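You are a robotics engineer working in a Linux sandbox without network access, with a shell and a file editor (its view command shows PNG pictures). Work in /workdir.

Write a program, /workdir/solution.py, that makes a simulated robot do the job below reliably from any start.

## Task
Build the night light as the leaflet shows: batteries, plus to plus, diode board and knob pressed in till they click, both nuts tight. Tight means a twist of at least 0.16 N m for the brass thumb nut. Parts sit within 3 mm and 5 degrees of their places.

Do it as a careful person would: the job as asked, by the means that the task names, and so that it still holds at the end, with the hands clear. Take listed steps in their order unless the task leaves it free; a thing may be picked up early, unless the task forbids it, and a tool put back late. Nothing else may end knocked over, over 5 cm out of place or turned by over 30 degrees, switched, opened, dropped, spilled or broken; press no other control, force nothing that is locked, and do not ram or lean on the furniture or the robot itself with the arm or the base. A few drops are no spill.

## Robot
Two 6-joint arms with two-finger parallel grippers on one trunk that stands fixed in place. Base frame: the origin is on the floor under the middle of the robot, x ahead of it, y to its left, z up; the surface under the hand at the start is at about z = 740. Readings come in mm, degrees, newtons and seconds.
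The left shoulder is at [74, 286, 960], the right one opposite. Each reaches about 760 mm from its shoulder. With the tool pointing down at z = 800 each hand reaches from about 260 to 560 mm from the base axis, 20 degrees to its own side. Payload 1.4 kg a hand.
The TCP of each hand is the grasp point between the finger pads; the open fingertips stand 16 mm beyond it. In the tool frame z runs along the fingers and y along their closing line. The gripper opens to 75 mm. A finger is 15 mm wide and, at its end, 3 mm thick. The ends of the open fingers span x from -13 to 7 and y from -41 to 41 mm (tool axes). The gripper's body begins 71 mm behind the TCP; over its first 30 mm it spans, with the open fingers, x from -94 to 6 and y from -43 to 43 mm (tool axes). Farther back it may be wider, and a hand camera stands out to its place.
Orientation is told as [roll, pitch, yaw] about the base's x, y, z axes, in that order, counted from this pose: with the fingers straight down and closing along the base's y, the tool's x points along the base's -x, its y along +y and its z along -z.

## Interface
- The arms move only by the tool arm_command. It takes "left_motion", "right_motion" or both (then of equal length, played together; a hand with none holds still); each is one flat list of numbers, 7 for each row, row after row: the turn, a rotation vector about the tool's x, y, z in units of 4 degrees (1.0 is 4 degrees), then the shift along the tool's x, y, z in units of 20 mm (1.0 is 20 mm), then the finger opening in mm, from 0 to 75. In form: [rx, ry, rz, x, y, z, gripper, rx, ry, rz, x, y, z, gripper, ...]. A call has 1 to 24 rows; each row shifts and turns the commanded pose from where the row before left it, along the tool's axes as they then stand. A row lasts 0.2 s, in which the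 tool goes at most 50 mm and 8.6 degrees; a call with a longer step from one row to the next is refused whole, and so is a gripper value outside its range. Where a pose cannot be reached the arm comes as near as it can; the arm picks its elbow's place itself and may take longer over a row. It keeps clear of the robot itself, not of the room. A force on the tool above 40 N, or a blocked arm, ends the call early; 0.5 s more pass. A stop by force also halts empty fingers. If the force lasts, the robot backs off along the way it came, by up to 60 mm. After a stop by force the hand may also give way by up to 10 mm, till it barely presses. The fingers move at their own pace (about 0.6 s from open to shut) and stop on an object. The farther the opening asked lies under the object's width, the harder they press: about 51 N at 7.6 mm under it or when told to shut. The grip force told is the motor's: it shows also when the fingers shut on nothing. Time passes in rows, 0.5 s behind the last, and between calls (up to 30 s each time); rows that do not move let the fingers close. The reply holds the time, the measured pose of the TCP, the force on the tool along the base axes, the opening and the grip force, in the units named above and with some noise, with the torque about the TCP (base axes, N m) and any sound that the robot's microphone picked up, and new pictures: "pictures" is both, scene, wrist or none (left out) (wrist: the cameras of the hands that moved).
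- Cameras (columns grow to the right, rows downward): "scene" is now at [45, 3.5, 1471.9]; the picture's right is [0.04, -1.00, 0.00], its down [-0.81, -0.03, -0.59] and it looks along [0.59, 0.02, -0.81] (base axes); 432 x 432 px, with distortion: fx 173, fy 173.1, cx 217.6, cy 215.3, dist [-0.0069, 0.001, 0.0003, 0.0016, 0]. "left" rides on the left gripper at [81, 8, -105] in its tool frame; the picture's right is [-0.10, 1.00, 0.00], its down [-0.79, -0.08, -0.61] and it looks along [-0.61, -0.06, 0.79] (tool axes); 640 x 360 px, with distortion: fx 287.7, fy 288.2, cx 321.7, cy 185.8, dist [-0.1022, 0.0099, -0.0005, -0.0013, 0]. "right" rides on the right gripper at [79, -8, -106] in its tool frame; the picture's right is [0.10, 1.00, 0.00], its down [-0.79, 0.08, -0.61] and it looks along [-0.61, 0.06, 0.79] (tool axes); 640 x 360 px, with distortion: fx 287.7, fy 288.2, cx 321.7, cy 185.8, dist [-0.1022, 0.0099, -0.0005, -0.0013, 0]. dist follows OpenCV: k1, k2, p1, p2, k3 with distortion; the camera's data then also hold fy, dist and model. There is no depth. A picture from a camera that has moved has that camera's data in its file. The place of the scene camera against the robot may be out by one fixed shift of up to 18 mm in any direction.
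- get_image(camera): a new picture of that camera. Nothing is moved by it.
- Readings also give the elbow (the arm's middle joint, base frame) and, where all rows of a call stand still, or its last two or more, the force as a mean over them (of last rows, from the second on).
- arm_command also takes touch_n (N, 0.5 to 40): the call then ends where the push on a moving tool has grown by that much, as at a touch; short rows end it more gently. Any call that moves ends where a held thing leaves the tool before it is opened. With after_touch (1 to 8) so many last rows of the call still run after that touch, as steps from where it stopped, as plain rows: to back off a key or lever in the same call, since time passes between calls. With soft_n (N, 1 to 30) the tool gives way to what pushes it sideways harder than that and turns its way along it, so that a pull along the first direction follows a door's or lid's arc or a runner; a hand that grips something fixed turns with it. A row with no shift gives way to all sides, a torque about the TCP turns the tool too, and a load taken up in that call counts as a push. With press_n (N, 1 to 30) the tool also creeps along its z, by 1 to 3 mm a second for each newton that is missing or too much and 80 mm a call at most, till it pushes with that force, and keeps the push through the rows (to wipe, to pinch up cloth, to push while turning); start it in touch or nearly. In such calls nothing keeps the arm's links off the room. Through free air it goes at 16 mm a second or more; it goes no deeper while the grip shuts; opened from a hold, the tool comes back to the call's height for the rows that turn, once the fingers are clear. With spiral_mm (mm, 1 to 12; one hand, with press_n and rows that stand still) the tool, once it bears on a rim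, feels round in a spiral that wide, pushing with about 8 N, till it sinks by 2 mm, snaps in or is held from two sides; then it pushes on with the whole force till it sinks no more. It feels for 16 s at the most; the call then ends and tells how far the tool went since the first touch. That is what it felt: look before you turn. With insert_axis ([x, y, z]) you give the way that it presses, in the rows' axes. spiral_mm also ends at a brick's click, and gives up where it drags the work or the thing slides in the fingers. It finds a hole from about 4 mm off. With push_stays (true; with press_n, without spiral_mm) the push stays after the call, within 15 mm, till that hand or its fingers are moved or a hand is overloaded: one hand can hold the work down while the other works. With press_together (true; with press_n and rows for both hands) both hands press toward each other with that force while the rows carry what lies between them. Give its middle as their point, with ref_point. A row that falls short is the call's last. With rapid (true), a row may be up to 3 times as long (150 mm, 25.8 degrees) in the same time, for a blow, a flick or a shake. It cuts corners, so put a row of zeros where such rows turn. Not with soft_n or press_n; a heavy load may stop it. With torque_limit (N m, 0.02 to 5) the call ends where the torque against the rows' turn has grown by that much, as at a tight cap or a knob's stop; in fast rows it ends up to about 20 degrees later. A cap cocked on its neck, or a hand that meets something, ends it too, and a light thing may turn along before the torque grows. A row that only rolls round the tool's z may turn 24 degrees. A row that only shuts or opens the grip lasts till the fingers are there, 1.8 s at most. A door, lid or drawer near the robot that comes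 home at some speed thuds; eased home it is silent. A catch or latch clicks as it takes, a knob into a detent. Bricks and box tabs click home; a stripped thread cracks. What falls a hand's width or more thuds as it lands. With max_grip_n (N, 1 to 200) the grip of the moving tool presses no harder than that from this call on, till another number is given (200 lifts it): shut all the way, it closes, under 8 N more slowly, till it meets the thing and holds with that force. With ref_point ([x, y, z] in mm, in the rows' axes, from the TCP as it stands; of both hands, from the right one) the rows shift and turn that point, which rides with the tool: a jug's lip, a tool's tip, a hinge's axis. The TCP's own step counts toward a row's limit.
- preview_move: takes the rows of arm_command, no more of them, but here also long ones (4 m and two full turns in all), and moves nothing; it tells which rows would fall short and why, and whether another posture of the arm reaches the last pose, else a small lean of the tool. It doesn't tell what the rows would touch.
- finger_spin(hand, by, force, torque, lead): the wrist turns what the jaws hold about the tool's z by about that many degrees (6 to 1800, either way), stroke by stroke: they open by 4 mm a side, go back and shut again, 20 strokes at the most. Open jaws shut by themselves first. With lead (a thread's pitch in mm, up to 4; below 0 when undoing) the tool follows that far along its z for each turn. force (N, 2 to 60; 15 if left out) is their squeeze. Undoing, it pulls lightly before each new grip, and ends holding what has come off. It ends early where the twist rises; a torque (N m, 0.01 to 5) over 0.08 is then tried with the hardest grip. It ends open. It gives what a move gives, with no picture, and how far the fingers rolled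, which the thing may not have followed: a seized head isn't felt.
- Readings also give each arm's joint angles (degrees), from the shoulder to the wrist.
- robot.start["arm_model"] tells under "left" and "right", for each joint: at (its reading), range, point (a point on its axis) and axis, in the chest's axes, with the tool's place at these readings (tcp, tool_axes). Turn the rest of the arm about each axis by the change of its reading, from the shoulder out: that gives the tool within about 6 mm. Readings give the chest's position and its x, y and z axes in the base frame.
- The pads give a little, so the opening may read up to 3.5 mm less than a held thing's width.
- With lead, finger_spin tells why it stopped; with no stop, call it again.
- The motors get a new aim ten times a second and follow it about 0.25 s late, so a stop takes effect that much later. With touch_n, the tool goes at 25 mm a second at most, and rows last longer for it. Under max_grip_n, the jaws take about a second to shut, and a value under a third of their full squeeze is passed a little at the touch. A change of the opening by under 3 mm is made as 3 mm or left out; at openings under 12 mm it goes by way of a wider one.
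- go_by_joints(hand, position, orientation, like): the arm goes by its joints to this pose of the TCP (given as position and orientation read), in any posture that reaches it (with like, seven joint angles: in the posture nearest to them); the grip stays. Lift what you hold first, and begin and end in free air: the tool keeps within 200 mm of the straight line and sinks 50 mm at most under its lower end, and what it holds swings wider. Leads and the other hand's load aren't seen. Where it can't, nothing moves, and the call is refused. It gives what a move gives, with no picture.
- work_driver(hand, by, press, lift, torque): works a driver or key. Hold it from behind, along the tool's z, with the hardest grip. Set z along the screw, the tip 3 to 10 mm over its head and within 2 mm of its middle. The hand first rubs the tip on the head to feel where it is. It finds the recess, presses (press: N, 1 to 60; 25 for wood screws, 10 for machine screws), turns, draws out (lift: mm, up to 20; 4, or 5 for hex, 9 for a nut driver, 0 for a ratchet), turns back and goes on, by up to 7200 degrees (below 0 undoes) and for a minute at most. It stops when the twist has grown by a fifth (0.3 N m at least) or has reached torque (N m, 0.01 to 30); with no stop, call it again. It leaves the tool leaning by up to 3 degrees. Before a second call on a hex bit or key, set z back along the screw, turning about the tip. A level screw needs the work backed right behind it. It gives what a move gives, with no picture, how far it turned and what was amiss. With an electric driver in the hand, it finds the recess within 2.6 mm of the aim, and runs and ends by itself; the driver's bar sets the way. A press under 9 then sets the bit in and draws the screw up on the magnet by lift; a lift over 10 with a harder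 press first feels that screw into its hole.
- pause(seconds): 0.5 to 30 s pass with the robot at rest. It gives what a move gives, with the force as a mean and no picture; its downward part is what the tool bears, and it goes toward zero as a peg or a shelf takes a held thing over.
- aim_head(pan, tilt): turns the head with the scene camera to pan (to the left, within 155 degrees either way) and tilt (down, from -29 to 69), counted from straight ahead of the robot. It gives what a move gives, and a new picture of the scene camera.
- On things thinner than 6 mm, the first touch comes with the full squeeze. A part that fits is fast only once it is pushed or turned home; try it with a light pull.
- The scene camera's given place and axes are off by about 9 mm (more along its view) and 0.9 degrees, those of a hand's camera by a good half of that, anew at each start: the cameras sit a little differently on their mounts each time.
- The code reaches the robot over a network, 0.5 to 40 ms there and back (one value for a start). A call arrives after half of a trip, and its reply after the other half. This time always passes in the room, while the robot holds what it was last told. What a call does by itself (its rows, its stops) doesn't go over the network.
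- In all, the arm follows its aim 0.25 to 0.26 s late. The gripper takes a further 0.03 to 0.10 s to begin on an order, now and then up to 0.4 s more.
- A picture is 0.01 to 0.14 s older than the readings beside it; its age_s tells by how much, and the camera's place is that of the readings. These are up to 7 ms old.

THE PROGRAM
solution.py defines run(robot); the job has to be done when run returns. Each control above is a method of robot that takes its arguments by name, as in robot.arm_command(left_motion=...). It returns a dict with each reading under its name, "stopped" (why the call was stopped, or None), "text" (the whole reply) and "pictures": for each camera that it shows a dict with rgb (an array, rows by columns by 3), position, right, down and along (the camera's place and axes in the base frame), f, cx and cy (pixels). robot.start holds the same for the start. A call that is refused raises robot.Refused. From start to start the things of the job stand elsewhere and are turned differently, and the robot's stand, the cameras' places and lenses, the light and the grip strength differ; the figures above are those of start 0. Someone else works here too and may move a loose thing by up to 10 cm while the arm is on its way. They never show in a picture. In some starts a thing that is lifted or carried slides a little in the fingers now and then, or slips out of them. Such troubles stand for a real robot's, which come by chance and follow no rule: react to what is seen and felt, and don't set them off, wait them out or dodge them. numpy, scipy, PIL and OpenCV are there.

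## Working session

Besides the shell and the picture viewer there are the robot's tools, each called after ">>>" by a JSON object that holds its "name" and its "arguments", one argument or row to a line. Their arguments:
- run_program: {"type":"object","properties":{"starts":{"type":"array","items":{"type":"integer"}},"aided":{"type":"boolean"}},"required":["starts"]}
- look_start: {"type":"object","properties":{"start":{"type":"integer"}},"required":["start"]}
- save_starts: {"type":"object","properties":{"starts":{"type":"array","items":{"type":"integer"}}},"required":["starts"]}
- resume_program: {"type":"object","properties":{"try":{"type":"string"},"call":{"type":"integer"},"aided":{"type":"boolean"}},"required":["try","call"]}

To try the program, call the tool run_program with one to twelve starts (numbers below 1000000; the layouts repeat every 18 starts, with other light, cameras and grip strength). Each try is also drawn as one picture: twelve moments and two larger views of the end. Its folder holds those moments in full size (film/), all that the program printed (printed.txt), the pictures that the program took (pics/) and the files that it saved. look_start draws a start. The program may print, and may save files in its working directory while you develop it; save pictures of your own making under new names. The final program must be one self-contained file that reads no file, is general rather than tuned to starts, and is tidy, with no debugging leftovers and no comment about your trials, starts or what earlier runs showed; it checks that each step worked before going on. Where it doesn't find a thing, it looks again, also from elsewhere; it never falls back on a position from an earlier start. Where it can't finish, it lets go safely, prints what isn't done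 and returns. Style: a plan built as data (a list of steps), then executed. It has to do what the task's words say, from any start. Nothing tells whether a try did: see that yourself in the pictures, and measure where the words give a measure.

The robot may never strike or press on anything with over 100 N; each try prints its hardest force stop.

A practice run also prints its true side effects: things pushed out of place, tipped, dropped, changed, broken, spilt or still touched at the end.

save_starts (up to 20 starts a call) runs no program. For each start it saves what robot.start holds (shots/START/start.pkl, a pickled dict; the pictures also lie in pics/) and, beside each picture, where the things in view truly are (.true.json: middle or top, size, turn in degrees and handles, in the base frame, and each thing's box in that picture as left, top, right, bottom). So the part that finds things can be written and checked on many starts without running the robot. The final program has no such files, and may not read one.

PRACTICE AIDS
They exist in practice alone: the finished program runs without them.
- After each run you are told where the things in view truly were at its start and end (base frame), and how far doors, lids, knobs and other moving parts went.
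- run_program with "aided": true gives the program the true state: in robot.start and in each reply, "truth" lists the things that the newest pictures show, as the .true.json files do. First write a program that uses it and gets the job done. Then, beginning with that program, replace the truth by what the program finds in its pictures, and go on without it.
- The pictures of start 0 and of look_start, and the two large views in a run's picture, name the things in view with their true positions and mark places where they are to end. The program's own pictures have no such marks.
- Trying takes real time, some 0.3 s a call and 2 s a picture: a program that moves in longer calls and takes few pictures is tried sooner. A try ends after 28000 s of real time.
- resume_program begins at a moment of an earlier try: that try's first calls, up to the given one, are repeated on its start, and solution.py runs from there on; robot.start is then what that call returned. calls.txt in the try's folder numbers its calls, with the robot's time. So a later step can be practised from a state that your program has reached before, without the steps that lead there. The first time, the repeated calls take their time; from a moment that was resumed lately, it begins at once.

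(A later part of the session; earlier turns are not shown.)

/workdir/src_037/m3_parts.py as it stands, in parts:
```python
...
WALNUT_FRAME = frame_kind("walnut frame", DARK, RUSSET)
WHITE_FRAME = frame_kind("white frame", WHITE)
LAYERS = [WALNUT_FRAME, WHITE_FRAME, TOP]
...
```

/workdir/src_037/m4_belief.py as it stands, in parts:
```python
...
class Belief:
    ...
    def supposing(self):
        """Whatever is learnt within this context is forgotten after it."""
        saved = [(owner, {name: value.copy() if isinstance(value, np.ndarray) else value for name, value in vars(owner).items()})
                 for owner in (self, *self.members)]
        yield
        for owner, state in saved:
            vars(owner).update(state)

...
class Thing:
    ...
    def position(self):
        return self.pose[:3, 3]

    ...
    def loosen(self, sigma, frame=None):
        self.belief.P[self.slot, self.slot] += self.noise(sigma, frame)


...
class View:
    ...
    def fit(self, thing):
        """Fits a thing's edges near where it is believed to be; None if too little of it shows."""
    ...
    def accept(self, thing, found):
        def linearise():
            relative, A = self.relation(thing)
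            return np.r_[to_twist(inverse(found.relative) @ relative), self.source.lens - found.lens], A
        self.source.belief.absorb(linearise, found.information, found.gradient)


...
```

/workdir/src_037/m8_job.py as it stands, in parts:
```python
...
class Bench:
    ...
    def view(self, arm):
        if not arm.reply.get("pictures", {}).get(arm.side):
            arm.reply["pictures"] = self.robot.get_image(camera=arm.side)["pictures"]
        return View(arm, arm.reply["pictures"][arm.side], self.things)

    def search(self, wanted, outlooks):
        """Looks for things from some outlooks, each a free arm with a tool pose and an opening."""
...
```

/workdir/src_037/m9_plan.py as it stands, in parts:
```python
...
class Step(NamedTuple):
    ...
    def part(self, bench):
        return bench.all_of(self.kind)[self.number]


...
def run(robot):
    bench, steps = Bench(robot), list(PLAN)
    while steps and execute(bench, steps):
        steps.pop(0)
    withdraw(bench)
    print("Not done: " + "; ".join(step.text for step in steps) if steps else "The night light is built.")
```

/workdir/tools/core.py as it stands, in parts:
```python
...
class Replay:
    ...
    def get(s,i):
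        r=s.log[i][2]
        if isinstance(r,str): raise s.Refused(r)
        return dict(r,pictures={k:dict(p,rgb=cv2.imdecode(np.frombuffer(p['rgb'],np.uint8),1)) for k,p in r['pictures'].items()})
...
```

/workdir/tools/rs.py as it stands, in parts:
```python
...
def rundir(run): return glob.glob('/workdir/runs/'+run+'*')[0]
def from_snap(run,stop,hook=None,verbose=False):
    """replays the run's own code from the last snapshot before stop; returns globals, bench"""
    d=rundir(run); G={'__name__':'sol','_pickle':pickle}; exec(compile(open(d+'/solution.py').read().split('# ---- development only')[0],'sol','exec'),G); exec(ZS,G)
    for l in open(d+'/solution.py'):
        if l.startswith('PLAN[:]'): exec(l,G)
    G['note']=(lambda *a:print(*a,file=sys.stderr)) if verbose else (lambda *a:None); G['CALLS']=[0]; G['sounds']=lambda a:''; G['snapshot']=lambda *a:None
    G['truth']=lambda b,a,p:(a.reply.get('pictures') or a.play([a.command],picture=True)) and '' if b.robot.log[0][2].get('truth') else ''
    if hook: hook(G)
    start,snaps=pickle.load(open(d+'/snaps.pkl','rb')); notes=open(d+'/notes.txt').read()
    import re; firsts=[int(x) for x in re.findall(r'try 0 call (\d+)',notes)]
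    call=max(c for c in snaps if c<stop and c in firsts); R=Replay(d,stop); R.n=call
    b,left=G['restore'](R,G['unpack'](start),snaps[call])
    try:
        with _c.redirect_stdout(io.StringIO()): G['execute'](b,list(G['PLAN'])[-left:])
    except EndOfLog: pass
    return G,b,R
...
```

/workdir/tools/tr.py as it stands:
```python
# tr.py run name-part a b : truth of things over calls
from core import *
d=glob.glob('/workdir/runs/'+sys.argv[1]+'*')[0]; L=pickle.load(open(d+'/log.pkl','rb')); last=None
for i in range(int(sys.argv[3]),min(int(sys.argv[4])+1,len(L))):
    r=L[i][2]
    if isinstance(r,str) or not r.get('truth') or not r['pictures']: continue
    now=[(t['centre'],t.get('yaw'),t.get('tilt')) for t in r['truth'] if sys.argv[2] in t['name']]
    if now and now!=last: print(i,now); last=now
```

```bash
cd /workdir; cat src/m7_search.py; python3 tools/ovl.py 037_start78 2 1.2 - 202 203 220 221 2>&1 | tail -3; python3 tools/lg.py 037_start78 203 209 | cut -c1-220; python3 tools/tr.py 037_start78 white 0 200
```

```text
# --------------------------------------------------------------- searching

SEARCH_X, SEARCH_Y, CELL, TILE = np.arange(0, 900, 2.0), np.arange(-840, 840, 2.0), 2.0, 60
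PANE_SLOTS = [at(x, y, 6) for x in (-66, 62) for y in (20, 95)]
IN_SLOT = np.array([0.5, 0.5, 0.3, 0.4, 0.4, 0.3])
BOARDS = [PANE_BOARD, FRAME_BOARD]
FLAT_KINDS = STAGES + BOARDS
MISTAKEN_TURNS = {**dict.fromkeys(STAGES, (0, 180)), PANE_BOARD: (0, 90, 180, 270), FRAME_BOARD: (0, 90)}


def edge_maps(view, height, colours, pool):
    """For each colour and each of 16 outward directions, how well the top view shows such an edge."""
    grid = np.stack(np.meshgrid(SEARCH_X, SEARCH_Y, [height], indexing="ij"), -1)[:, :, 0]
    eye, pixels = view.source.camera[:3, 3], view.pixels(grid)
    seen = (sample(view.free, pixels) > 0) & view.shows(pixels) & (np.linalg.norm(grid - eye, axis=2) < 1.7 * (eye[2] - height))
    top, maps = sample(view.smooth, pixels), []
    for colour in colours:
        slopes = [cv2.Sobel(top @ colour.astype(np.float32), cv2.CV_32F, dx, 1 - dx, scale=1 / 8) for dx in (0, 1)]
        for angle in np.arange(16) * np.pi / 8:
            c, s = np.float32(np.cos(angle)), np.float32(np.sin(angle))
            fall = np.maximum(-c * slopes[0] - s * slopes[1] - abs(c * slopes[1] - s * slopes[0]), 0)
            fall = cv2.dilate(fall / (fall + 5) * seen, np.ones((2 * pool + 1,) * 2))
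            maps.append(np.where(seen, fall, np.float32(0.25))[::pool, ::pool])
    return np.array(maps), seen[::pool, ::pool]


def sightings(view, kind, level):
    """Scores and poses at which a kind of thing, lying flat on a level, matches the picture."""
    size = np.linalg.norm(kind.high[:2])
    pool = 1 + (size > 80) + (size > 150)
    cell, height, eye = CELL * pool, level + min(kind.high[2] - kind.low[2], 16) / 2, view.source.camera[:3, 3]
    colours = np.unique(np.concatenate([kind.edges(np.array([x, 0, 300])) for x in (-300, 300)])[:, 9:], axis=0)
    maps, seen = edge_maps(view, height, colours, pool)
    pad = int(size / cell) + 12
    maps, found = np.pad(maps, ((0, 0), (pad, pad + TILE), (pad, pad + TILE)), constant_values=0.25), []
    near = cv2.dilate(seen.astype(np.uint8), np.ones((pad // 2,) * 2))
    for i, j in itertools.product(range(int(160 / cell), int(760 / cell), TILE), range(0, seen.shape[1], TILE)):
        if not near[i:i + TILE, j:j + TILE].any():
            continue
        corner = np.array([SEARCH_X[0] + i * cell, SEARCH_Y[0] + j * cell])
        middle, yaws, scores = corner + TILE * cell / 2, range(0, 1 if kind.spins == 2 else 360, 4 if size > 40 else 10), []
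        for yaw in yaws:
            T = at(*middle, level - kind.low[2], yaw)
            edges = kind.edges(moved(inverse(T), eye))
            edges = edges[np.linspace(0, len(edges) - 1, 70).astype(int)]
            points, outward = moved(T, edges[:, :3]), edges[:, 6:9] @ T[:3, :3].T
            points = eye + (points - eye) * ((height - eye[2]) / (points[:, 2:] - eye[2]))
            cells = ((points[:, :2] - middle) / cell).round().astype(int).clip(-pad, pad) + (pad + i, pad + j)
            layers = 16 * (edges[:, 9:] @ colours.T).argmax(1) + np.round(np.arctan2(outward[:, 1], outward[:, 0]) * 8 / np.pi) % 16
            scores.append(sum(maps[k, a:a + TILE, b:b + TILE] for k, (a, b) in zip(layers.astype(int), cells)) / len(edges))
        best, turns = np.max(scores, 0), np.argmax(scores, 0)
        for a, b in np.argwhere((best == cv2.dilate(best, np.ones((11, 11)))) & (best > 0.36)):
            found.append((best[a, b], at(*(corner + cell * np.array([a, b])), level - kind.low[2], yaws[turns[a, b]])))
    return [(score, T) for score, T in found if kind.spins != 2 or brassy(view, T) == (kind is NUT)]


def brassy(view, T):
    """Whether a round part at T has the colour of brass."""
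    colours = sample(view.smooth, view.pixels(moved(T, flat_edges(circle(6.5), 9, DARK)[None, :, :3])))
    return np.median(colours @ (0.4, 0, -1)) > 10


def underside(kind):
    """Points of a kind of thing on which it may rest."""
    if kind.spins == 2:
        points = circle(kind.high[0])[0]
    else:
        spans = [[np.linspace(a, b, int((b - a) / 3) + 2) for a, b in zip(low[:2], high[:2])]
                 for low, high in kind.solids if low[2] == kind.low[2]]
        points = np.array([p for span in spans for p in itertools.product(*span)])
    return np.c_[points * (1, 0.1 if kind.spins == 0 else 1), np.full(len(points), kind.low[2])]


def heights(points, things):
    """The height of the table, or of the things on it, under points."""
    out = np.full(len(points), TABLE_Z)
    for thing in things:
        if thing.known:
            local = moved(inverse(thing.pose), points)[:, None, :2]
            solids = thing.kind.solids
            inside = ((local > solids[:, 0, :2]) & (local < solids[:, 1, :2])).all(2)
            out = np.maximum(out, np.where(inside, solids[:, 1, 2] + thing.position[2], 0).max(1))
    return out


def rests(kind, T, supports):
    """The poses in which a thing may have come to rest at about T, each with its errors."""
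    middle, points = (kind.low + kind.high) / 2, underside(kind)
    centre = moved(T, middle)
    flat = at(*centre[:2], heights(centre[None], [] if kind in FLAT_KINDS else supports)[0] - kind.low[2], yaw_of(T))
    if kind in FLAT_KINDS:
        return [(flat, (5, 5, 0.1, 0.05, 0.05, 3))]
    floor, planes, found = heights(moved(flat, points), supports), [], []
    if kind not in LAYERS:
        planes, found = [np.array([0, 0, flat[2, 3] + kind.low[2]])], [(flat, (4, 4, 0.3, 0.2, 0.2, 3))]
    for lean in ((0, 0), (3, 0), (-3, 0), (0, 3), (0, -3)):
        plane = linprog((*lean, 1), -np.c_[points[:, :2], np.ones(len(points))], -floor,
                        bounds=[(-0.8, 0.8), (0, 0) if kind.spins == 0 else (-0.8, 0.8), (None, None)]).x
        if all(abs((plane - other) * (1, 1, 0.03)).max() > 0.05 for other in planes):
            planes.append(plane)
    for slope_x, slope_y, height in planes:
        rest = flat @ ry(-np.arctan(slope_x) / RAD) @ rx(np.arctan(slope_y) / RAD)
        rest[:3, 3] = np.r_[centre[:2] - rest[:2, :3] @ middle, height - kind.low[2]]
        loose = min(0.2 + tilt_of(rest) / 8, 1)
        found.append((rest, (4, 4, 0.3 + 1.5 * loose, 0.2 + 4 * loose, 0.2 + 4 * loose, 3)))
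    return found


class Search:
    """Finds things in a series of pictures."""

    def __init__(self, belief, things):
        self.belief, self.things, self.shots, self.matches = belief, things, [], {}
        self.base, self.board = (next(thing for thing in things if thing.kind in kinds) for kinds in (STAGES, [PANE_BOARD]))

    def add(self, view):
        self.shots.append((view, view.source.reply, view.source.lag))

    def find_all(self, wanted, arms):
        """Looks for several things, and leaves the arms' models at their present readings."""
        lags = [arm.lag for arm in arms]
        for thing in wanted:
            thing.forget()
        for thing in wanted:
            self.find(thing)
        for arm, lag in zip(arms, lags):
            arm.take_reading(arm.reply)
            arm.lag = lag

    def recall(self, index):
        """Puts the arm's model back to where a picture was taken."""
        view, reply, lag = self.shots[index]
        view.source.take_reading(reply)
        view.source.lag = lag
        return view

    def guesses(self, kind, atop):
        """The best matches on free ground or atop other parts, grouped by their places, each with the picture that it comes from."""
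        level = TABLE_Z + (0 if kind in FLAT_KINDS else 11 if kind in LAYERS else 4)
        if atop:
            level = TABLE_Z + FEET + DECK + LAYER * max(STAGES.index(self.base.kind) - 1, 0) + 6
        if (kind, atop) not in self.matches:
            self.matches[kind, atop] = [(score, T, index) for index in range(len(self.shots))
                                        for score, T in sightings(self.recall(index), kind, level)]
        known = [thing for thing in self.things if thing.known and thing.holder is None]
        boards = [thing for thing in known if thing.kind in BOARDS]
        taken = [thing for thing in known if kind in FLAT_KINDS or thing not in boards and thing.kind not in PANES]
        rear, groups = max([board.position[0] + 220 for board in boards], default=np.inf), []
        for match in sorted(self.matches[kind, atop], key=lambda match: -match[0])[:300]:
            place = match[1][:3, 3]
            near = [group for group in groups if np.linalg.norm(group[0][1][:3, 3] - place) < 8 + np.linalg.norm(kind.high[:2]) / 8]
            if near:
                near[0].append(match)
            elif place[0] < rear and (heights(place[None], taken)[0] > TABLE_Z) == atop:
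                groups.append([match])
        return sorted(groups, key=lambda group: -group[0][0] - 0.2 * sum(max(match[0] - 0.5, 0) for match in group))

    def suppose(self, thing, T, sigma, first=None, sighted=None):
        """Puts a thing at T, or where it was sighted in one picture, and follows it through the pictures.

        Gives the number of edge samples that match, and the number of those that do not.
        """
        thing.put(T, sigma, self.board if thing.kind in PANES else None)
        if first is not None:
            view = self.recall(first)
            thing.loosen((40, 40, 0, 0, 0, 8) if thing.kind in FLAT_KINDS else (20, 20, 3, 6, 6, 8))
            relative = inverse(view.source.camera) @ sighted
            sight = np.r_[inverse(relative)[:3, 3] / 6, np.zeros(6)]
            near = 2 + np.linalg.norm(thing.kind.high[:2]) / 50
            doubt = np.diag(np.r_[near, near, near, 90, 90, 4, 99, 99, 99] ** 2) + np.outer(sight, sight)
            view.accept(thing, Fit(relative, view.source.lens.copy(), np.linalg.inv(doubt), np.zeros(9), 0, 0, 0))
        tally, shown = np.zeros(2), [self.recall(index).prominence(thing) for index in range(len(self.shots))]
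        for count, index in enumerate(sorted(np.flatnonzero(shown), key=lambda index: (index != first, -shown[index]))):
            view = self.recall(index)
            found = view.fit(thing)
            if found and found.surprise < 5 and found.share > 0.5:
                view.accept(thing, found)
                tally += found.count, found.count / found.share - found.count
            elif found:
                tally[1] += found.count / max(found.share, 0.1)
            if count > 1 and tally[1] > 2 * tally[0]:
                break
        return tally

    def weigh(self, thing, options):
        """For each option of suppose: the tally, the option and the pose that it leads to."""
        outcomes = []
        for option in options:
            with self.belief.supposing():
                outcomes.append((self.suppose(thing, *option), option, thing.pose))
            note(f"      try {to_twist(option[0])} -> {to_twist(outcomes[-1][2])} {outcomes[-1][0]}")  # dbg
        return outcomes

    def candidates(self, thing, atop):
        """Outcomes for ever more of the places where a thing may be."""
        kind = thing.kind
        if kind in PANES:
            taken = [other.position for other in self.things if other.known and other.kind in PANES]
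            places = [self.board.pose @ slot for slot in PANE_SLOTS if self.board.known]
            yield self.weigh(thing, [(T, IN_SLOT) for T in places if all(np.linalg.norm(T[:3, 3] - p) > 20 for p in taken)])
            return
        supports = [other for other in self.things if other.kind in BOARDS or atop and other.holder in (None, self.base)]
        groups, turns = self.guesses(kind, atop), MISTAKEN_TURNS.get(kind, (0,))
        for place, rank in sorted(itertools.product(range(5), range(3)), key=lambda pair: pair[0] + 1.5 * pair[1]):
            for _, T, index in groups[place][rank:rank + 1] if place < len(groups) else []:
                sighted = self.weigh(thing, [(*rest, index, T @ rz(turn)) for turn in turns for rest in rests(kind, T @ rz(turn), supports)[:2]])
                tally, _, T = max(sighted, key=merit)
                if tally[0] > tally[1]:
                    rested = self.weigh(thing, [rest for turn in turns for rest in rests(kind, T @ rz(turn), supports)])
                    uneven = np.ptp(heights(moved(T, underside(kind) * 1.3), supports)) > 0
                    yield rested + [(tally * (0.95, 1), *rest) for tally, *rest in sighted if uneven]

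    def find(self, thing):
        """Looks for a thing in all pictures; it is known afterwards if it is there. One that was seen before may have fallen onto another."""
        best, twins = (np.zeros(2), None, None), [other.position for other in self.things if other.known and other.kind is thing.kind]
        apart = 2 * thing.kind.high[1] - 2
        fallen = thing.position.any() and thing.kind not in FLAT_KINDS + PANES
        for outcomes in itertools.chain(self.candidates(thing, False), self.candidates(thing, True) if fallen else []):
            best = max([best, *(outcome for outcome in outcomes if all(np.linalg.norm((outcome[2][:3, 3] - p)[:2]) > apart for p in twins))], key=merit)
            if best[0][0] > 3.5 * best[0][1] + 60:
                break
        if best[0][0] > 1.8 * best[0][1] + 15:
            self.suppose(thing, *best[1])
        note(f"  found {thing.name} {thing.known} {to_twist(thing.pose)} {best[0]}")  # dbg
        self.tally = best[0]  # dbg


def merit(outcome):
    return outcome[0] @ (1, -1)
203 l arm 11 t384 [-13.01  68.4   39.87  68.86  76.02 -83.79] [570.5 420.3 791.5] [-1.8, 0.1, 1.6] 73.8 
204 l arm 8 t387 [-13.04  69.46  42.25  65.78  76.28 -84.  ] [569.  421.  771.8] [-2.9, -0.9, 1.1] 73.8 
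205 l arm 6 t389 [-13.03  69.44  39.89  65.26  76.13 -84.16] [582.5 423.6 782.9] [3.2, 1.6, -0.2] 73.8 
206 l arm 8 t391 [-13.05  69.52  41.17  66.14  76.05 -83.75] [572.4 421.2 776.1] [2.2, 0.6, 0.5] 73.8 
207 l arm 2 t392 [-13.03  69.59  41.01  66.42  76.13 -83.68] [571.7 421.1 776.2] [-0.6, 0.8, -1.2] 4.3 
208 l arm 2 t393 [-13.02  69.62  40.95  66.45  76.13 -83.67] [571.8 421.  776.2] [0.1, -0.5, 0.0] 4.3 
209 l arm 2 t394 [-13.05  69.41  41.36  66.15  76.14 -83.68] [571.7 421.3 776.2] [-1.8, -0.5, -0.2] 12.3 
0 [([587.0, 385.0, 758.0], -68.0, 4)]
```

View /workdir/view/a.png

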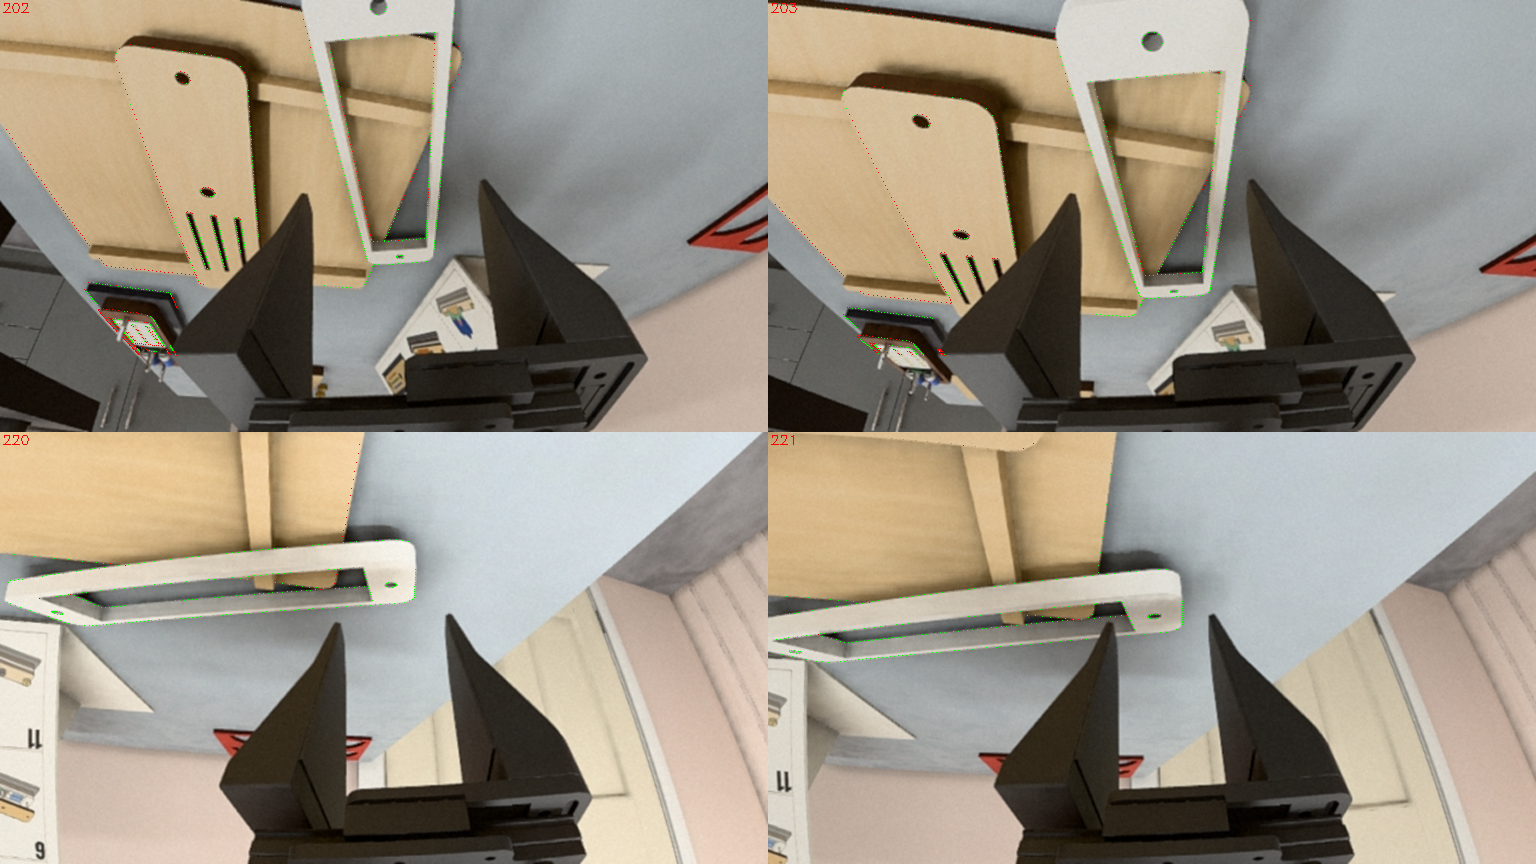

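```bash
cd /workdir; cat > tools/y2.py <<'E'
# y2.py run... : at each look_at_part of a layer: planar vs free fits, with and without brinks on the white frame
from rs import *
import re
def go(run):
    d=rundir(run); notes=open(d+'/notes.txt').read()
    marks=[(m[1],int(m[2]),int(m[3])) for m in re.finditer(r'== (.*) try (\d+) call (\d+)',notes)]
    for name in ('white frame',):
        ks=[i for i,m in enumerate(marks) if m[0]==name]
        if not ks or ks[-1]+1>=len(marks): continue
        stop=marks[ks[-1]+1][2]
        def hook(G):
            old=G['Bench'].look_at_part
            def look(b,arm,part):
                if part.name==name:
                    v=b.view(arm); t=[t for t in (arm.reply.get('truth') or []) if 'white' in t['name']]
                    T0=[t['tilt'] for t in t],[t['centre'][2]-5 for t in t]
                    out=f"{run[-8:]} c{b.robot.n} was z {part.position[2]:.1f} tilt {G['tilt_of'](part.pose):.1f} true {T0}"
                    k0=part.kind
                    k1=G['Kind'](k0.name,k0.shapes+[G['brink'](rim,10.0,G['WHITE'],0.05) for rim in (G['PLATE'],G['WINDOW'])],k0.solids)
                    for kind,slip in ((k0,(8,8,.2,.1,.1,5)),(k0,(8,8,2,3,3,5)),(k1,(8,8,.2,.1,.1,5)),(k1,(8,8,2,3,3,5))):
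                        with b.belief.supposing():
                            part.kind=kind; part.loosen(slip); f=v.fit(part)
                            if f: v.accept(part,f)
                            out+=f" | {f.share:.2f} z {part.position[2]:.1f} t {G['tilt_of'](part.pose):4.1f}" if f else ' | none'
                    print(out,file=sys.stderr)
                return old(b,arm,part)
            G['Bench'].look_at_part=look
        try: from_snap(run,stop-1,hook)
        except Exception as e: print(run,'ERR',repr(e)[:80],file=sys.stderr)
for r in sys.argv[1:]: go(r)
E
(timeout 560 python3 tools/y2.py 037_start72 037_start74 037_start75 037_start76 037_start78 037_start87 > /tmp/a.txt 2>&1 &  timeout 560 python3 tools/y2.py 037_start79 037_start81 037_start82 037_start84 037_start85 037_start88 > /tmp/b.txt 2>&1; wait); cat /tmp/a.txt /tmp/b.txt
```

```text
_start72 c205 was z 748.9 tilt 11.6 true ([12], [749.0]) | 0.99 z 749.0 t 11.7 | 0.99 z 748.9 t 12.1 | 0.98 z 749.1 t 11.7 | 0.98 z 749.0 t 12.1
_start72 c206 was z 748.9 tilt 11.7 true ([12], [749.0]) | 0.99 z 749.1 t 11.8 | 0.99 z 749.2 t 12.0 | 0.94 z 749.1 t 11.8 | 0.94 z 749.2 t 12.0
_start72 c220 was z 756.1 tilt 0.0 true ([0], [756.0]) | 0.91 z 756.1 t  0.1 | 0.93 z 756.4 t  0.6 | 0.86 z 756.1 t  0.1 | 0.86 z 755.9 t  0.5
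_start72 c221 was z 756.2 tilt 0.6 true ([0], [756.0]) | 0.97 z 756.1 t  0.4 | 0.83 z 758.3 t  5.9 | 0.83 z 756.1 t  0.4 | 0.82 z 756.0 t  0.6
_start74 c287 was z 754.1 tilt 3.7 true ([3], [753.0]) | 0.88 z 754.2 t  3.9 | 0.95 z 754.4 t  4.3 | 0.70 z 753.7 t  3.7 | 0.69 z 753.0 t  3.6
_start74 c288 was z 754.2 tilt 4.2 true ([3], [753.0]) | 0.99 z 753.9 t  4.0 | 0.99 z 753.9 t  3.8 | 0.85 z 753.7 t  4.0 | 0.91 z 753.4 t  3.6
_start75 c196 was z 754.1 tilt 10.9 true ([11], [751.0]) | 0.99 z 752.7 t 10.7 | 0.99 z 751.4 t 10.9 | 0.99 z 752.6 t 10.8 | 0.99 z 751.3 t 10.9
_start75 c197 was z 752.4 tilt 10.8 true ([11], [751.0]) | 0.99 z 752.3 t 10.8 | 0.99 z 751.8 t 10.9 | 0.99 z 752.3 t 10.8 | 0.99 z 751.7 t 11.0
_start75 c210 was z 740.2 tilt 0.0 true ([0], [740.0]) | 0.73 z 740.4 t  0.0 | 0.85 z 743.3 t  4.5 | 0.73 z 740.2 t  0.0 | 0.76 z 740.5 t  1.4
_start75 c211 was z 743.3 tilt 4.5 true ([0], [740.0]) | 0.71 z 742.3 t  4.2 | 0.77 z 742.1 t  7.6 | 0.90 z 741.3 t  2.4 | 0.90 z 740.2 t  0.8
_start76 c238 was z 749.9 tilt 12.2 true ([13], [750.0]) | 1.00 z 749.8 t 12.2 | 1.00 z 749.4 t 12.4 | 0.98 z 749.8 t 12.2 | 0.98 z 749.4 t 12.4
_start76 c239 was z 749.8 tilt 12.2 true ([13], [750.0]) | 1.00 z 749.8 t 12.3 | 1.00 z 749.7 t 12.3 | 0.99 z 749.8 t 12.3 | 0.99 z 749.8 t 12.4
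_start76 c261 was z 740.9 tilt 0.8 true ([0], [740.0]) | 0.80 z 741.3 t  0.8 | 0.90 z 743.3 t  4.5 | 0.77 z 740.8 t  0.7 | 0.81 z 740.5 t  0.9
_start76 c262 was z 743.3 tilt 4.5 true ([0], [740.0]) | 0.96 z 741.1 t  2.4 | 0.76 z 742.3 t 12.1 | 0.98 z 741.2 t  2.3 | 0.99 z 740.2 t  0.9
_start78 c202 was z 755.2 tilt 4.0 true ([4], [753.0]) | 0.84 z 754.8 t  3.9 | 0.83 z 754.0 t  3.8 | 0.75 z 754.6 t  3.9 | 0.75 z 753.3 t  3.8
_start78 c203 was z 754.5 tilt 3.8 true ([4], [753.0]) | 0.93 z 754.3 t  3.7 | 0.93 z 753.7 t  3.6 | 0.90 z 754.3 t  3.8 | 0.90 z 753.7 t  3.7
_start78 c220 was z 748.7 tilt 17.3 true ([18], [748.0]) | 0.99 z 748.6 t 17.3 | 0.99 z 748.3 t 17.3 | 0.90 z 748.5 t 17.3 | 0.91 z 748.3 t 17.4
_start78 c221 was z 748.6 tilt 17.4 true ([18], [748.0]) | 0.99 z 748.4 t 17.4 | 0.99 z 747.6 t 17.5 | 0.91 z 748.5 t 17.5 | 0.91 z 747.6 t 17.6
_start78 c235 was z 756.0 tilt 0.0 true ([0], [756.0]) | 0.81 z 756.1 t  0.0 | 0.87 z 756.6 t  1.8 | 0.69 z 755.9 t  0.1 | 0.76 z 755.4 t  2.1
_start78 c236 was z 756.6 tilt 1.8 true ([0], [756.0]) | 0.85 z 756.5 t  0.8 | 0.87 z 757.1 t  0.6 | 0.79 z 756.2 t  0.9 | 0.81 z 756.5 t  0.1
_start87 c235 was z 748.4 tilt 17.2 true ([18], [748.0]) | 1.00 z 748.7 t 17.2 | 1.00 z 748.8 t 17.3 | 0.92 z 748.7 t 17.2 | 0.92 z 748.8 t 17.3
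_start87 c236 was z 748.4 tilt 17.2 true ([18], [748.0]) | 1.00 z 748.6 t 17.3 | 1.00 z 748.7 t 17.4 | 0.93 z 748.6 t 17.3 | 0.93 z 748.8 t 17.5
_start87 c257 was z 749.4 tilt 17.3 true ([18], [748.0]) | 0.98 z 749.5 t 17.4 | 0.98 z 749.3 t 17.6 | 0.91 z 749.4 t 17.4 | 0.91 z 749.1 t 17.6
_start87 c258 was z 749.4 tilt 17.4 true ([18], [748.0]) | 0.96 z 749.4 t 17.4 | 0.96 z 749.2 t 17.4 | 0.88 z 749.4 t 17.4 | 0.88 z 749.1 t 17.5
_start87 c273 was z 749.6 tilt 17.2 true ([18], [748.0]) | 0.99 z 749.5 t 17.3 | 0.99 z 749.2 t 17.5 | 0.95 z 749.5 t 17.3 | 0.95 z 749.1 t 17.5
_start87 c274 was z 749.5 tilt 17.2 true ([18], [748.0]) | 0.99 z 749.5 t 17.3 | 0.99 z 749.4 t 17.3 | 0.93 z 749.5 t 17.3 | 0.94 z 749.4 t 17.3
_start87 c288 was z 740.1 tilt 0.0 true ([0], [740.0]) | 0.76 z 740.4 t  0.0 | 0.91 z 742.9 t  4.7 | 0.79 z 740.2 t  0.1 | 0.79 z 740.3 t  0.7
_start87 c289 was z 742.9 tilt 4.7 true ([0], [740.0]) | 0.74 z 742.0 t  4.3 | 0.86 z 743.0 t  9.6 | 0.94 z 741.3 t  2.4 | 0.95 z 740.5 t  1.0
_start87 c384 was z 740.9 tilt 0.1 true ([0], [740.0]) | 0.79 z 741.2 t  0.4 | 0.89 z 743.3 t  4.2 | 0.77 z 740.9 t  0.0 | 0.78 z 740.8 t  0.7
_start87 c385 was z 743.3 tilt 4.2 true ([0], [740.0]) | 0.73 z 742.1 t  3.3 | 0.84 z 742.9 t  9.1 | 0.96 z 741.4 t  2.1 | 0.97 z 740.4 t  0.8
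_start87 c403 was z 741.1 tilt 0.4 true ([0], [740.0]) | 0.79 z 741.5 t  0.4 | 0.90 z 744.1 t  3.0 | 0.80 z 741.2 t  0.4 | 0.81 z 741.3 t  0.0
_start87 c404 was z 744.1 tilt 3.0 true ([0], [740.0]) | 0.88 z 742.7 t  1.4 | 0.74 z 742.5 t  1.7 | 0.98 z 742.0 t  1.3 | 0.98 z 740.4 t  0.5
_start79 c222 was z 749.8 tilt 10.7 true ([11], [750.0]) | 0.94 z 749.6 t 10.8 | 0.93 z 748.7 t 11.1 | 0.95 z 749.7 t 10.9 | 0.95 z 748.7 t 11.3
_start79 c223 was z 749.5 tilt 10.8 true ([11], [750.0]) | 0.81 z 749.4 t 10.8 | 0.81 z 748.9 t 10.8 | 0.86 z 749.5 t 10.9 | 0.86 z 749.0 t 11.0
_start79 c238 was z 755.8 tilt 0.0 true ([0], [756.0]) | 0.99 z 756.1 t  0.0 | 0.99 z 757.4 t  1.3 | 0.78 z 755.9 t  0.0 | 0.82 z 756.5 t  0.9
_start79 c239 was z 756.1 tilt 0.0 true ([0], [756.0]) | 0.79 z 756.3 t  0.0 | 0.78 z 756.7 t  1.1 | 0.71 z 756.1 t  0.0 | 0.73 z 756.0 t  0.5
_start81 c214 was z 751.1 tilt 13.9 true ([15], [751.0]) | 1.00 z 750.9 t 14.0 | 1.00 z 750.4 t 14.3 | 0.98 z 750.9 t 14.0 | 0.98 z 750.4 t 14.3
_start81 c215 was z 750.8 tilt 14.0 true ([15], [751.0]) | 1.00 z 750.8 t 14.1 | 1.00 z 750.7 t 14.3 | 1.00 z 750.8 t 14.1 | 1.00 z 750.6 t 14.3
_start81 c230 was z 755.9 tilt 0.0 true ([0], [756.0]) | 0.95 z 755.9 t  0.0 | 0.96 z 756.2 t  0.3 | 0.85 z 755.8 t  0.0 | 0.86 z 755.8 t  0.4
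_start81 c231 was z 755.9 tilt 0.0 true ([0], [756.0]) | 0.95 z 755.9 t  0.0 | 0.95 z 756.4 t  0.6 | 0.80 z 755.9 t  0.0 | 0.83 z 756.1 t  0.8
_start82 c470 was z 756.1 tilt 0.7 true ([0], [756.0]) | 0.97 z 756.1 t  0.5 | 0.97 z 755.7 t  0.0 | 0.98 z 756.1 t  0.5 | 0.98 z 755.7 t  0.0
_start82 c471 was z 756.1 tilt 0.5 true ([0], [756.0]) | 0.86 z 756.0 t  0.4 | 0.87 z 755.2 t  0.1 | 0.89 z 756.0 t  0.4 | 0.89 z 755.3 t  0.2
_start82 c492 was z 740.7 tilt 0.2 true ([0], [740.0]) | 0.78 z 741.0 t  0.2 | 0.82 z 742.5 t  1.9 | 0.73 z 740.6 t  0.2 | 0.73 z 740.2 t  0.3
_start82 c493 was z 740.9 tilt 0.2 true ([0], [740.0]) | 0.86 z 741.1 t  0.2 | 0.81 z 741.8 t  1.9 | 0.77 z 740.8 t  0.1 | 0.80 z 739.8 t  0.6
_start82 c508 was z 740.6 tilt 0.1 true ([0], [740.0]) | 0.85 z 741.1 t  0.1 | 0.93 z 742.8 t  2.3 | 0.72 z 740.4 t  0.2 | 0.76 z 740.0 t  3.3
_start82 c509 was z 741.4 tilt 1.0 true ([0], [740.0]) | 0.87 z 741.0 t  0.1 | 0.88 z 742.1 t  7.1 | 0.87 z 740.7 t  0.4 | 0.87 z 739.2 t  0.1
_start84 c202 was z 756.4 tilt 0.4 true ([0], [756.0]) | 0.94 z 756.5 t  0.4 | 0.94 z 757.0 t  0.5 | 0.76 z 756.4 t  0.4 | 0.75 z 756.3 t  0.2
_start84 c203 was z 756.4 tilt 0.4 true ([0], [756.0]) | 0.84 z 756.3 t  0.4 | 0.92 z 757.2 t  3.3 | 0.72 z 756.2 t  0.4 | 0.71 z 755.4 t  0.2
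_start85 c288 was z 755.9 tilt 0.3 true ([0], [756.0]) | 0.86 z 756.3 t  0.2 | 0.87 z 757.8 t  0.4 | 0.66 z 756.1 t  0.3 | 0.67 z 757.1 t  0.3
_start85 c289 was z 755.7 tilt 0.5 true ([0], [756.0]) | 0.98 z 755.7 t  0.4 | 0.99 z 755.5 t  0.5 | 0.86 z 755.7 t  0.4 | 0.86 z 755.5 t  0.5
_start85 c294 was z 755.8 tilt 0.4 true ([0], [756.0]) | 0.90 z 756.0 t  0.3 | 0.90 z 756.8 t  0.1 | 0.86 z 756.0 t  0.4 | 0.86 z 756.7 t  0.3
_start85 c295 was z 755.7 tilt 0.5 true ([0], [756.0]) | 0.93 z 755.6 t  0.4 | 0.94 z 754.7 t  0.7 | 0.88 z 755.6 t  0.4 | 0.89 z 754.6 t  0.7
_start85 c310 was z 756.2 tilt 0.0 true ([0], [756.0]) | 0.87 z 756.3 t  0.0 | 0.87 z 757.3 t  0.7 | 0.74 z 756.1 t  0.0 | 0.69 z 754.8 t  1.1
_start85 c311 was z 756.3 tilt 0.0 true ([0], [756.0]) | 0.92 z 756.3 t  0.0 | 0.90 z 756.2 t  1.2 | 0.82 z 756.3 t  0.0 | 0.87 z 755.3 t  0.6
_start88 c199 was z 746.5 tilt 16.8 true ([18], [748.0]) | 0.99 z 747.7 t 17.0 | 0.99 z 748.1 t 17.4 | 0.92 z 747.7 t 17.0 | 0.93 z 747.9 t 17.4
_start88 c201 was z 747.5 tilt 17.0 true ([18], [748.0]) | 0.98 z 747.8 t 17.2 | 0.99 z 748.1 t 17.5 | 0.91 z 747.7 t 17.2 | 0.91 z 747.7 t 17.5
_start88 c225 was z 740.5 tilt 0.4 true ([0], [740.0]) | 0.78 z 741.1 t  0.3 | 0.96 z 744.6 t  3.9 | 0.70 z 740.7 t  0.5 | 0.78 z 742.2 t  2.3
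_start88 c226 was z 744.6 tilt 3.9 true ([0], [740.0]) | 0.63 z 744.2 t  4.5 | 0.84 z 742.9 t  9.0 | 0.75 z 742.1 t  3.1 | 0.76 z 740.3 t  0.9
_start88 c282 was z 740.8 tilt 0.9 true ([0], [740.0]) | 0.77 z 741.1 t  0.8 | 0.81 z 742.6 t  1.7 | 0.76 z 740.8 t  1.0 | 0.78 z 740.9 t  1.4
_start88 c283 was z 741.1 tilt 0.8 true ([0], [740.0]) | 0.85 z 741.2 t  0.8 | 0.85 z 741.2 t  0.6 | 0.75 z 741.0 t  0.8 | 0.75 z 740.2 t  0.3
```

```bash
cd /workdir; grep -H "found white frame" runs/03[4-7]*/notes.txt | sed 's/runs\///; s/\/notes.txt//; s/  */ /g' | awk '{print}' | python3 -c "
import sys,re
for l in sys.stdin:
    m=re.search(r'(\S+): found white frame (\w+) \[(.*)\] \[(.*)\]',l); t=[float(x) for x in m[4].split()]; p=[float(x) for x in m[3].split()]
    s=t[0]/max(sum(t),1)
    if s<0.88: print(m[1],m[2],[round(x) for x in p],t,round(s,2))
"; cat tools/core.py | head -70
```

```text
034_start26 True [437, 393, 756, 0, 0, -104] [1908.0, 277.0] 0.87
034_start33 True [494, 174, 741, 0, 0, 0] [1004.0, 271.0] 0.79
034_start34 True [512, 124, 740, 1, 0, -60] [853.0, 313.0] 0.73
034_start38 True [432, 441, 754, 3, 2, -72] [1636.0, 440.0] 0.79
034_start40 True [421, 274, 741, 1, 0, 0] [875.0, 264.0] 0.77
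035_start56 True [433, 443, 754, 3, 2, -72] [1709.0, 386.0] 0.82
035_start59 True [523, 517, 745, 2, 4, 65] [1286.0, 180.0] 0.88
035_start60 True [587, 385, 755, 3, -3, 112] [1411.0, 243.0] 0.85
037_start74 True [434, 442, 754, 2, -3, 108] [1651.0, 361.0] 0.82
037_start76 True [444, 275, 741, 1, 0, 0] [840.0, 355.0] 0.7
037_start78 True [586, 385, 755, 3, 3, -68] [1380.0, 194.0] 0.88
037_start82 True [359, 250, 741, 0, 0, 91] [976.0, 215.0] 0.82
037_start82 True [359, 250, 741, 0, 0, 91] [958.0, 233.0] 0.8
037_start87 False [497, 174, 743, 0, 15, 179] [1433.0, 878.0] 0.62
037_start87 False [497, 174, 743, 0, 15, 179] [0.0, 0.0] 0.0
037_start87 True [496, 147, 741, 0, 0, 0] [821.0, 356.0] 0.7
037_start87 True [509, 123, 741, 0, 1, -180] [802.0, 333.0] 0.71
037_start88 True [634, 454, 746, 12, 15, 101] [1370.0, 191.0] 0.88
037_start88 True [516, 126, 741, 0, 0, 120] [893.0, 356.0] 0.71
037_start88 False [515, 126, 743, 6, 9, 120] [728.65, 399.0] 0.65
037_start88 True [492, 114, 741, 0, -1, 120] [1613.0, 375.0] 0.81
import glob,pickle,sys,time,json
sys.path.insert(0,'/workdir/tools')
for _f in sorted(glob.glob('/workdir/src/m[0-9]*.py')): exec(compile(open(_f).read(),_f,'exec'))
CALLS=[0]
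def note(*a): pass
np.set_printoptions(precision=2,suppress=True,linewidth=200)
def save(fn,rgb): cv2.imwrite(fn,np.ascontiguousarray(rgb[...,::-1]))
def grid(ims,cols):
    h=max(i.shape[0] for i in ims); w=max(i.shape[1] for i in ims); M=np.zeros(((len(ims)+cols-1)//cols*h,cols*w,3),np.uint8)
    for k,i in enumerate(ims): M[(k//cols)*h:(k//cols)*h+i.shape[0],(k%cols)*w:(k%cols)*w+i.shape[1]]=i
    return M
def overlay(v,things,s=2,crop=None,size=None):
    o=cv2.resize(v.rgb,None,fx=s,fy=s,interpolation=cv2.INTER_CUBIC); U=[]
    for t in things:
        rel=inverse(v.source.camera)@t.pose; e=v.visible_edges(t,rel)
        if len(e)==0: continue
        px,n=v.outline(e,rel,0); tg,st=v.snap(px,n,e[:,9:],2); ok=(st>1.5)&(abs(((tg-px)*n).sum(1))<.8); U.append(px)
        for u,k in zip(px,ok): cv2.circle(o,(int((u[0]+.5)*s),int((u[1]+.5)*s)),1 if s>1.6 else 0,(0,255,0) if k else (255,0,0),-1)
    if size and U:
        c=(np.concatenate(U).min(0)+np.concatenate(U).max(0))/2*s; x0=int(np.clip(c[0]-size[0]/2,0,o.shape[1]-size[0])); y0=int(np.clip(c[1]-size[1]/2,0,o.shape[0]-size[1])); o=o[y0:y0+size[1],x0:x0+size[0]]
    if crop: o=o[int(crop[1]*s):int(crop[3]*s),int(crop[0]*s):int(crop[2]*s)]
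    return np.ascontiguousarray(o)
KINDS={'night light base':BASE,'walnut frame':WALNUT_FRAME,'white acrylic frame':WHITE_FRAME,'slotted top plate':TOP,'diode board':DIODE,'dimmer knob':KNOB,'blue battery':BATTERY,'brass thumb nut':NUT,'orange acrylic pane':ORANGE_PANE,'green acrylic pane':GREEN_PANE,'blue acrylic pane':BLUE_PANE}
def truth_pose(t):
    c=t['centre']; n=t['name']
    if n=='night light base': return at(c[0],c[1],743,t['yaw'])
    return at(c[0],c[1],c[2]-(0 if n=='blue battery' else t['size'][2]/2),t['yaw'])
class EndOfLog(BaseException): pass
class Replay:
    class Refused(Exception): pass
    def __init__(s,d,stop=None):
        s.log=pickle.load(open(d+'/log.pkl','rb')); s.n=0; s.stop=stop; s.start=s.get(0)
    def get(s,i):
        r=s.log[i][2]
        if isinstance(r,str): raise s.Refused(r)
        return dict(r,pictures={k:dict(p,rgb=cv2.imdecode(np.frombuffer(p['rgb'],np.uint8),1)) for k,p in r['pictures'].items()})
    def __getattr__(s,name):
        def call(**kw):
            s.n+=1
            if s.n>=len(s.log) or (s.stop and s.n>s.stop): raise EndOfLog()
            if s.log[s.n][0]!=name: print('DIVERGED',s.n,name,s.log[s.n][0]); raise EndOfLog()
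            return s.get(s.n)
        return call
def replay_to(d,stop,hook=None):
    """run the run's own solution.py against its log up to a call; returns its globals and the locals of its frames"""
    d=glob.glob('/workdir/runs/'+d+'*')[0]; G={'__name__':'sol'}; src=open(d+'/solution.py').read().split('# ---- development only')[0]; exec(compile(src,'sol','exec'),G)
    if hook: hook(G)
    R=Replay(d,stop); import io,contextlib; loc={}
    try:
        with contextlib.redirect_stdout(io.StringIO()): G['run'](R)
    except EndOfLog:
        tb=sys.exc_info()[2]
        while tb:
            for k,v in tb.tb_frame.f_locals.items(): loc.setdefault(k,v)
            tb=tb.tb_next
    return G,loc,R
def free_fit(v,thing,sig=(3,3,3,2,2,2)):
    """pose in camera, from this picture alone"""
    B=v.source.belief; P=B.P.copy(); thing.belief.P[thing.slot,thing.slot]+=np.diag(np.array(sig,float)**2); f=v.fit(thing); B.P[:]=P; return f
class Cam:
    def __init__(s,d): s.lens=d['lens']; s.camera=inverse(d['rel'])
def mkview(d):
    v=View(Cam(d),d['im'],[]); v.free=np.unpackbits(d['free']).reshape(360,640); return v
def rect(v,T,z,xr,yr,s):
    X,Y=np.meshgrid(np.arange(xr[0],xr[1],1/s),np.arange(yr[1],yr[0],-1/s)); P=moved(T,np.stack([X,Y,X*0+z],-1)); px=v.pixels(P)
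    o=sample(v.rgb,px,cv2.INTER_CUBIC).astype(np.float32); o[sample(v.free,px)==0]=np.nan; return o
def ticks(o,xr,yr,s,d=10):
    o=np.ascontiguousarray(o)
    for x in range(int(xr[0]),int(xr[1]),d): p=int((x-xr[0])*s); cv2.line(o,(p,0),(p,6),(255,0,0)); cv2.putText(o,str(x),(p-10,16),0,.35,(255,255,0))
    for y in range(int(yr[0]),int(yr[1]),d): p=int((yr[1]-y)*s); cv2.line(o,(0,p),(6,p),(255,0,0)); cv2.putText(o,str(y),(8,p+4),0,.35,(255,255,0))
```

```bash
cd /workdir; cat > tools/y3.py <<'E'
# y3.py run:stop ... : white frame searches with variants of its model
from rs import *
def variants(G):
    P,W=G['PLATE'],G['WINDOW']; C=G['WHITE']; fe=G['flat_edges']; un=G['unit']
    def wall(rim,nl,nh):
        low,high=fe(rim,0,C),fe(rim,10,C); i=np.arange(len(low))
        def seen(eye):
            f=(un(eye-high[:,:3])*high[:,6:9]).sum(1)
            return np.r_[high[(f<0)|((f>0)&(i%nh==0) if nh else False)],low[(f>.06)&((i%nl==0) if nl else False)]]
        return seen
    return {f'{a}/{b}':[wall(r,a,b) for r in (P,W)]+G['post_holes']() for a,b in ((1,0),(3,3),(2,2),(0,1),(4,2))}
def go(run,stop):
    def hook(G):
        old=G['Search'].find
        def find(s,thing):
            if thing.name=='white frame':
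                k=thing.kind; own=k.shapes; n=max(v.source.robot.n for v,_,_ in s.shots) if s.shots else 0
                t=[t for _,r,_ in s.shots for t in r.get('truth',[]) if 'white' in t['name']][-1:]
                out=f"{run[-7:]} c{n} shots {len(s.shots)} true {[(x['centre'],x['tilt']) for x in t]}"
                for name,sh in variants(G).items():
                    with s.belief.supposing():
                        k.shapes=sh; s.matches={a:b for a,b in s.matches.items() if a[0] is not k}; old(s,thing)
                        out+=f"\n   {name} {thing.known} {s.tally.round()} {s.tally[0]/max(s.tally.sum(),1):.2f} {G['moved'](thing.pose,(0,0,5)).round(1)} t {G['tilt_of'](thing.pose):.1f}"
                print(out,file=sys.stderr); k.shapes=own; s.matches={a:b for a,b in s.matches.items() if a[0] is not k}
            return old(s,thing)
        G['Search'].find=find
    from_snap(run,stop,hook)
for r in sys.argv[1:]: go(r.split(':')[0],int(r.split(':')[1]))
E
(timeout 570 python3 tools/y3.py 037_start87:404 037_start76:262 > /tmp/a.txt 2>&1 &  timeout 570 python3 tools/y3.py 037_start88:283 037_start82:509 > /tmp/b.txt 2>&1; wait); cat /tmp/a.txt /tmp/b.txt
```

```text
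start87 c255 shots 4 true [([581.0, 450.0, 753.0], 18)]
   1/0 True [1106.    7.] 0.99 [581.9 450.  754.2] t 17.3
   3/3 True [900.  52.] 0.95 [581.9 450.3 754.1] t 17.3
   2/2 True [1053.   76.] 0.93 [581.9 450.4 754.1] t 17.3
   0/1 True [1008.  139.] 0.88 [581.9 450.5 754. ] t 17.3
   4/2 True [925.  78.] 0.92 [581.9 450.4 754.1] t 17.3
start87 c271 shots 4 true [([581.0, 450.0, 753.0], 18)]
   1/0 True [1144.    8.] 0.99 [582.4 450.5 754.4] t 17.2
   3/3 True [923.  45.] 0.95 [582.4 450.5 754.4] t 17.2
   2/2 True [1099.   53.] 0.95 [582.4 450.5 754.3] t 17.2
   0/1 True [1049.  102.] 0.91 [582.4 450.6 754.3] t 17.2
   4/2 True [961.  52.] 0.95 [582.4 450.6 754.4] t 17.2
start87 c334 shots 16 true [([496.0, 147.0, 745.0], 0)]
   1/0 False [1434.  877.] 0.62 [496.8 174.6 747.9] t 9.6
   3/3 True [1797.  235.] 0.88 [496.2 146.6 745.1] t 0.1
   2/2 True [2017.  350.] 0.85 [496.2 146.5 745.1] t 0.1
   0/1 True [2440.    2.] 1.00 [496.2 146.6 745. ] t 0.1
   4/2 True [1957.  180.] 0.92 [496.2 146.6 745. ] t 0.1
start87 c372 shots 16 true [([496.0, 147.0, 745.0], 0)]
   1/0 False [0. 0.] 0.00 [496.9 174.6 748. ] t 9.6
   3/3 True [1610.  232.] 0.87 [496.3 146.6 745.1] t 0.1
   2/2 True [1841.  335.] 0.85 [496.4 146.6 745.1] t 0.1
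   0/1 True [2201.    1.] 1.00 [496.3 146.5 745.1] t 0.1
   4/2 True [1755.  179.] 0.91 [496.4 146.6 745.1] t 0.1
start87 c382 shots 4 true [([496.0, 147.0, 745.0], 0)]
   1/0 True [821. 356.] 0.70 [496.5 147.2 745.9] t 0.1
   3/3 True [909. 117.] 0.89 [497.2 147.2 745.4] t 0.5
   2/2 True [1038.  173.] 0.86 [497.2 147.2 745.4] t 0.6
   0/1 True [1237.    2.] 1.00 [497.4 147.2 745.3] t 0.5
   4/2 True [984.  96.] 0.91 [497.3 147.2 745.4] t 0.5
start87 c401 shots 4 true [([508.0, 123.0, 745.0], 0)]
   1/0 True [802. 333.] 0.71 [508.8 123.1 746.1] t 0.4
   3/3 True [921. 106.] 0.90 [509.2 123.  745.3] t 0.5
   2/2 True [1036.  163.] 0.86 [509.2 123.  745.3] t 0.6
   0/1 True [1255.    0.] 1.00 [509.3 123.  745.3] t 0.5
   4/2 True [1003.   85.] 0.92 [509.2 123.  745.3] t 0.5
start76 c259 shots 4 true [([445.0, 274.0, 745.0], 0)]
   1/0 True [839. 356.] 0.70 [443.6 275.  745.9] t 0.8
   3/3 True [951. 129.] 0.88 [445.  275.  745.2] t 0.3
   2/2 True [1058.  195.] 0.84 [445.2 275.  745.2] t 0.2
   0/1 True [1263.    0.] 1.00 [445.2 275.  745.1] t 0.4
   4/2 True [1025.  100.] 0.91 [445.2 275.  745.2] t 0.3
start88 c222 shots 4 true [([517.0, 125.0, 745.0], 0)]
   1/0 True [894. 355.] 0.72 [516.2 126.  745.5] t 0.4
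   3/3 True [898. 179.] 0.83 [516.4 125.7 745.3] t 0.3
   2/2 True [1005.  262.] 0.79 [516.4 125.8 745.3] t 0.3
   0/1 True [1258.   26.] 0.98 [516.4 125.8 745.3] t 0.3
   4/2 True [990. 143.] 0.87 [516.4 125.8 745.3] t 0.3
start88 c242 shots 4 true [([492.0, 114.0, 745.0], 0)]
   1/0 False [729. 399.] 0.65 [516.  126.5 747.9] t 9.0
   3/3 True [868. 148.] 0.85 [491.8 113.8 745.1] t 0.2
   2/2 True [969. 218.] 0.82 [491.8 113.8 745.1] t 0.2
   0/1 True [1214.   21.] 0.98 [491.8 113.7 745.1] t 0.2
   4/2 True [957. 118.] 0.89 [491.8 113.8 745.1] t 0.2
start88 c278 shots 16 true [([492.0, 114.0, 745.0], 0)]
   1/0 True [1613.  375.] 0.81 [492.1 114.4 745.8] t 0.9
   3/3 True [1512.  278.] 0.84 [491.4 113.8 745.1] t 0.4
   2/2 True [1685.  411.] 0.80 [491.3 113.8 745.1] t 0.4
   0/1 True [2175.   13.] 0.99 [491.3 113.9 745.1] t 0.4
   4/2 True [1678.  217.] 0.89 [491.4 113.8 745.1] t 0.4
start82 c490 shots 4 true [([360.0, 251.0, 745.0], 0)]
   1/0 True [976. 215.] 0.82 [358.9 249.6 745.7] t 0.2
   3/3 True [859. 133.] 0.87 [359.1 250.8 744.6] t 1.2
   2/2 True [970. 196.] 0.83 [359.1 250.7 744.6] t 1.3
   0/1 True [1204.    1.] 1.00 [359.1 250.6 744.5] t 1.5
   4/2 True [950.  96.] 0.91 [359.1 250.7 744.6] t 1.3
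start82 c506 shots 4 true [([360.0, 251.0, 745.0], 0)]
   1/0 True [958. 233.] 0.80 [359.  249.5 745.6] t 0.1
   3/3 True [835. 141.] 0.86 [359.2 250.7 744.5] t 1.0
   2/2 True [946. 204.] 0.82 [359.2 250.7 744.4] t 1.1
   0/1 True [1202.    3.] 1.00 [359.2 250.5 744.3] t 1.5
   4/2 True [932. 105.] 0.90 [359.2 250.7 744.4] t 1.2
```

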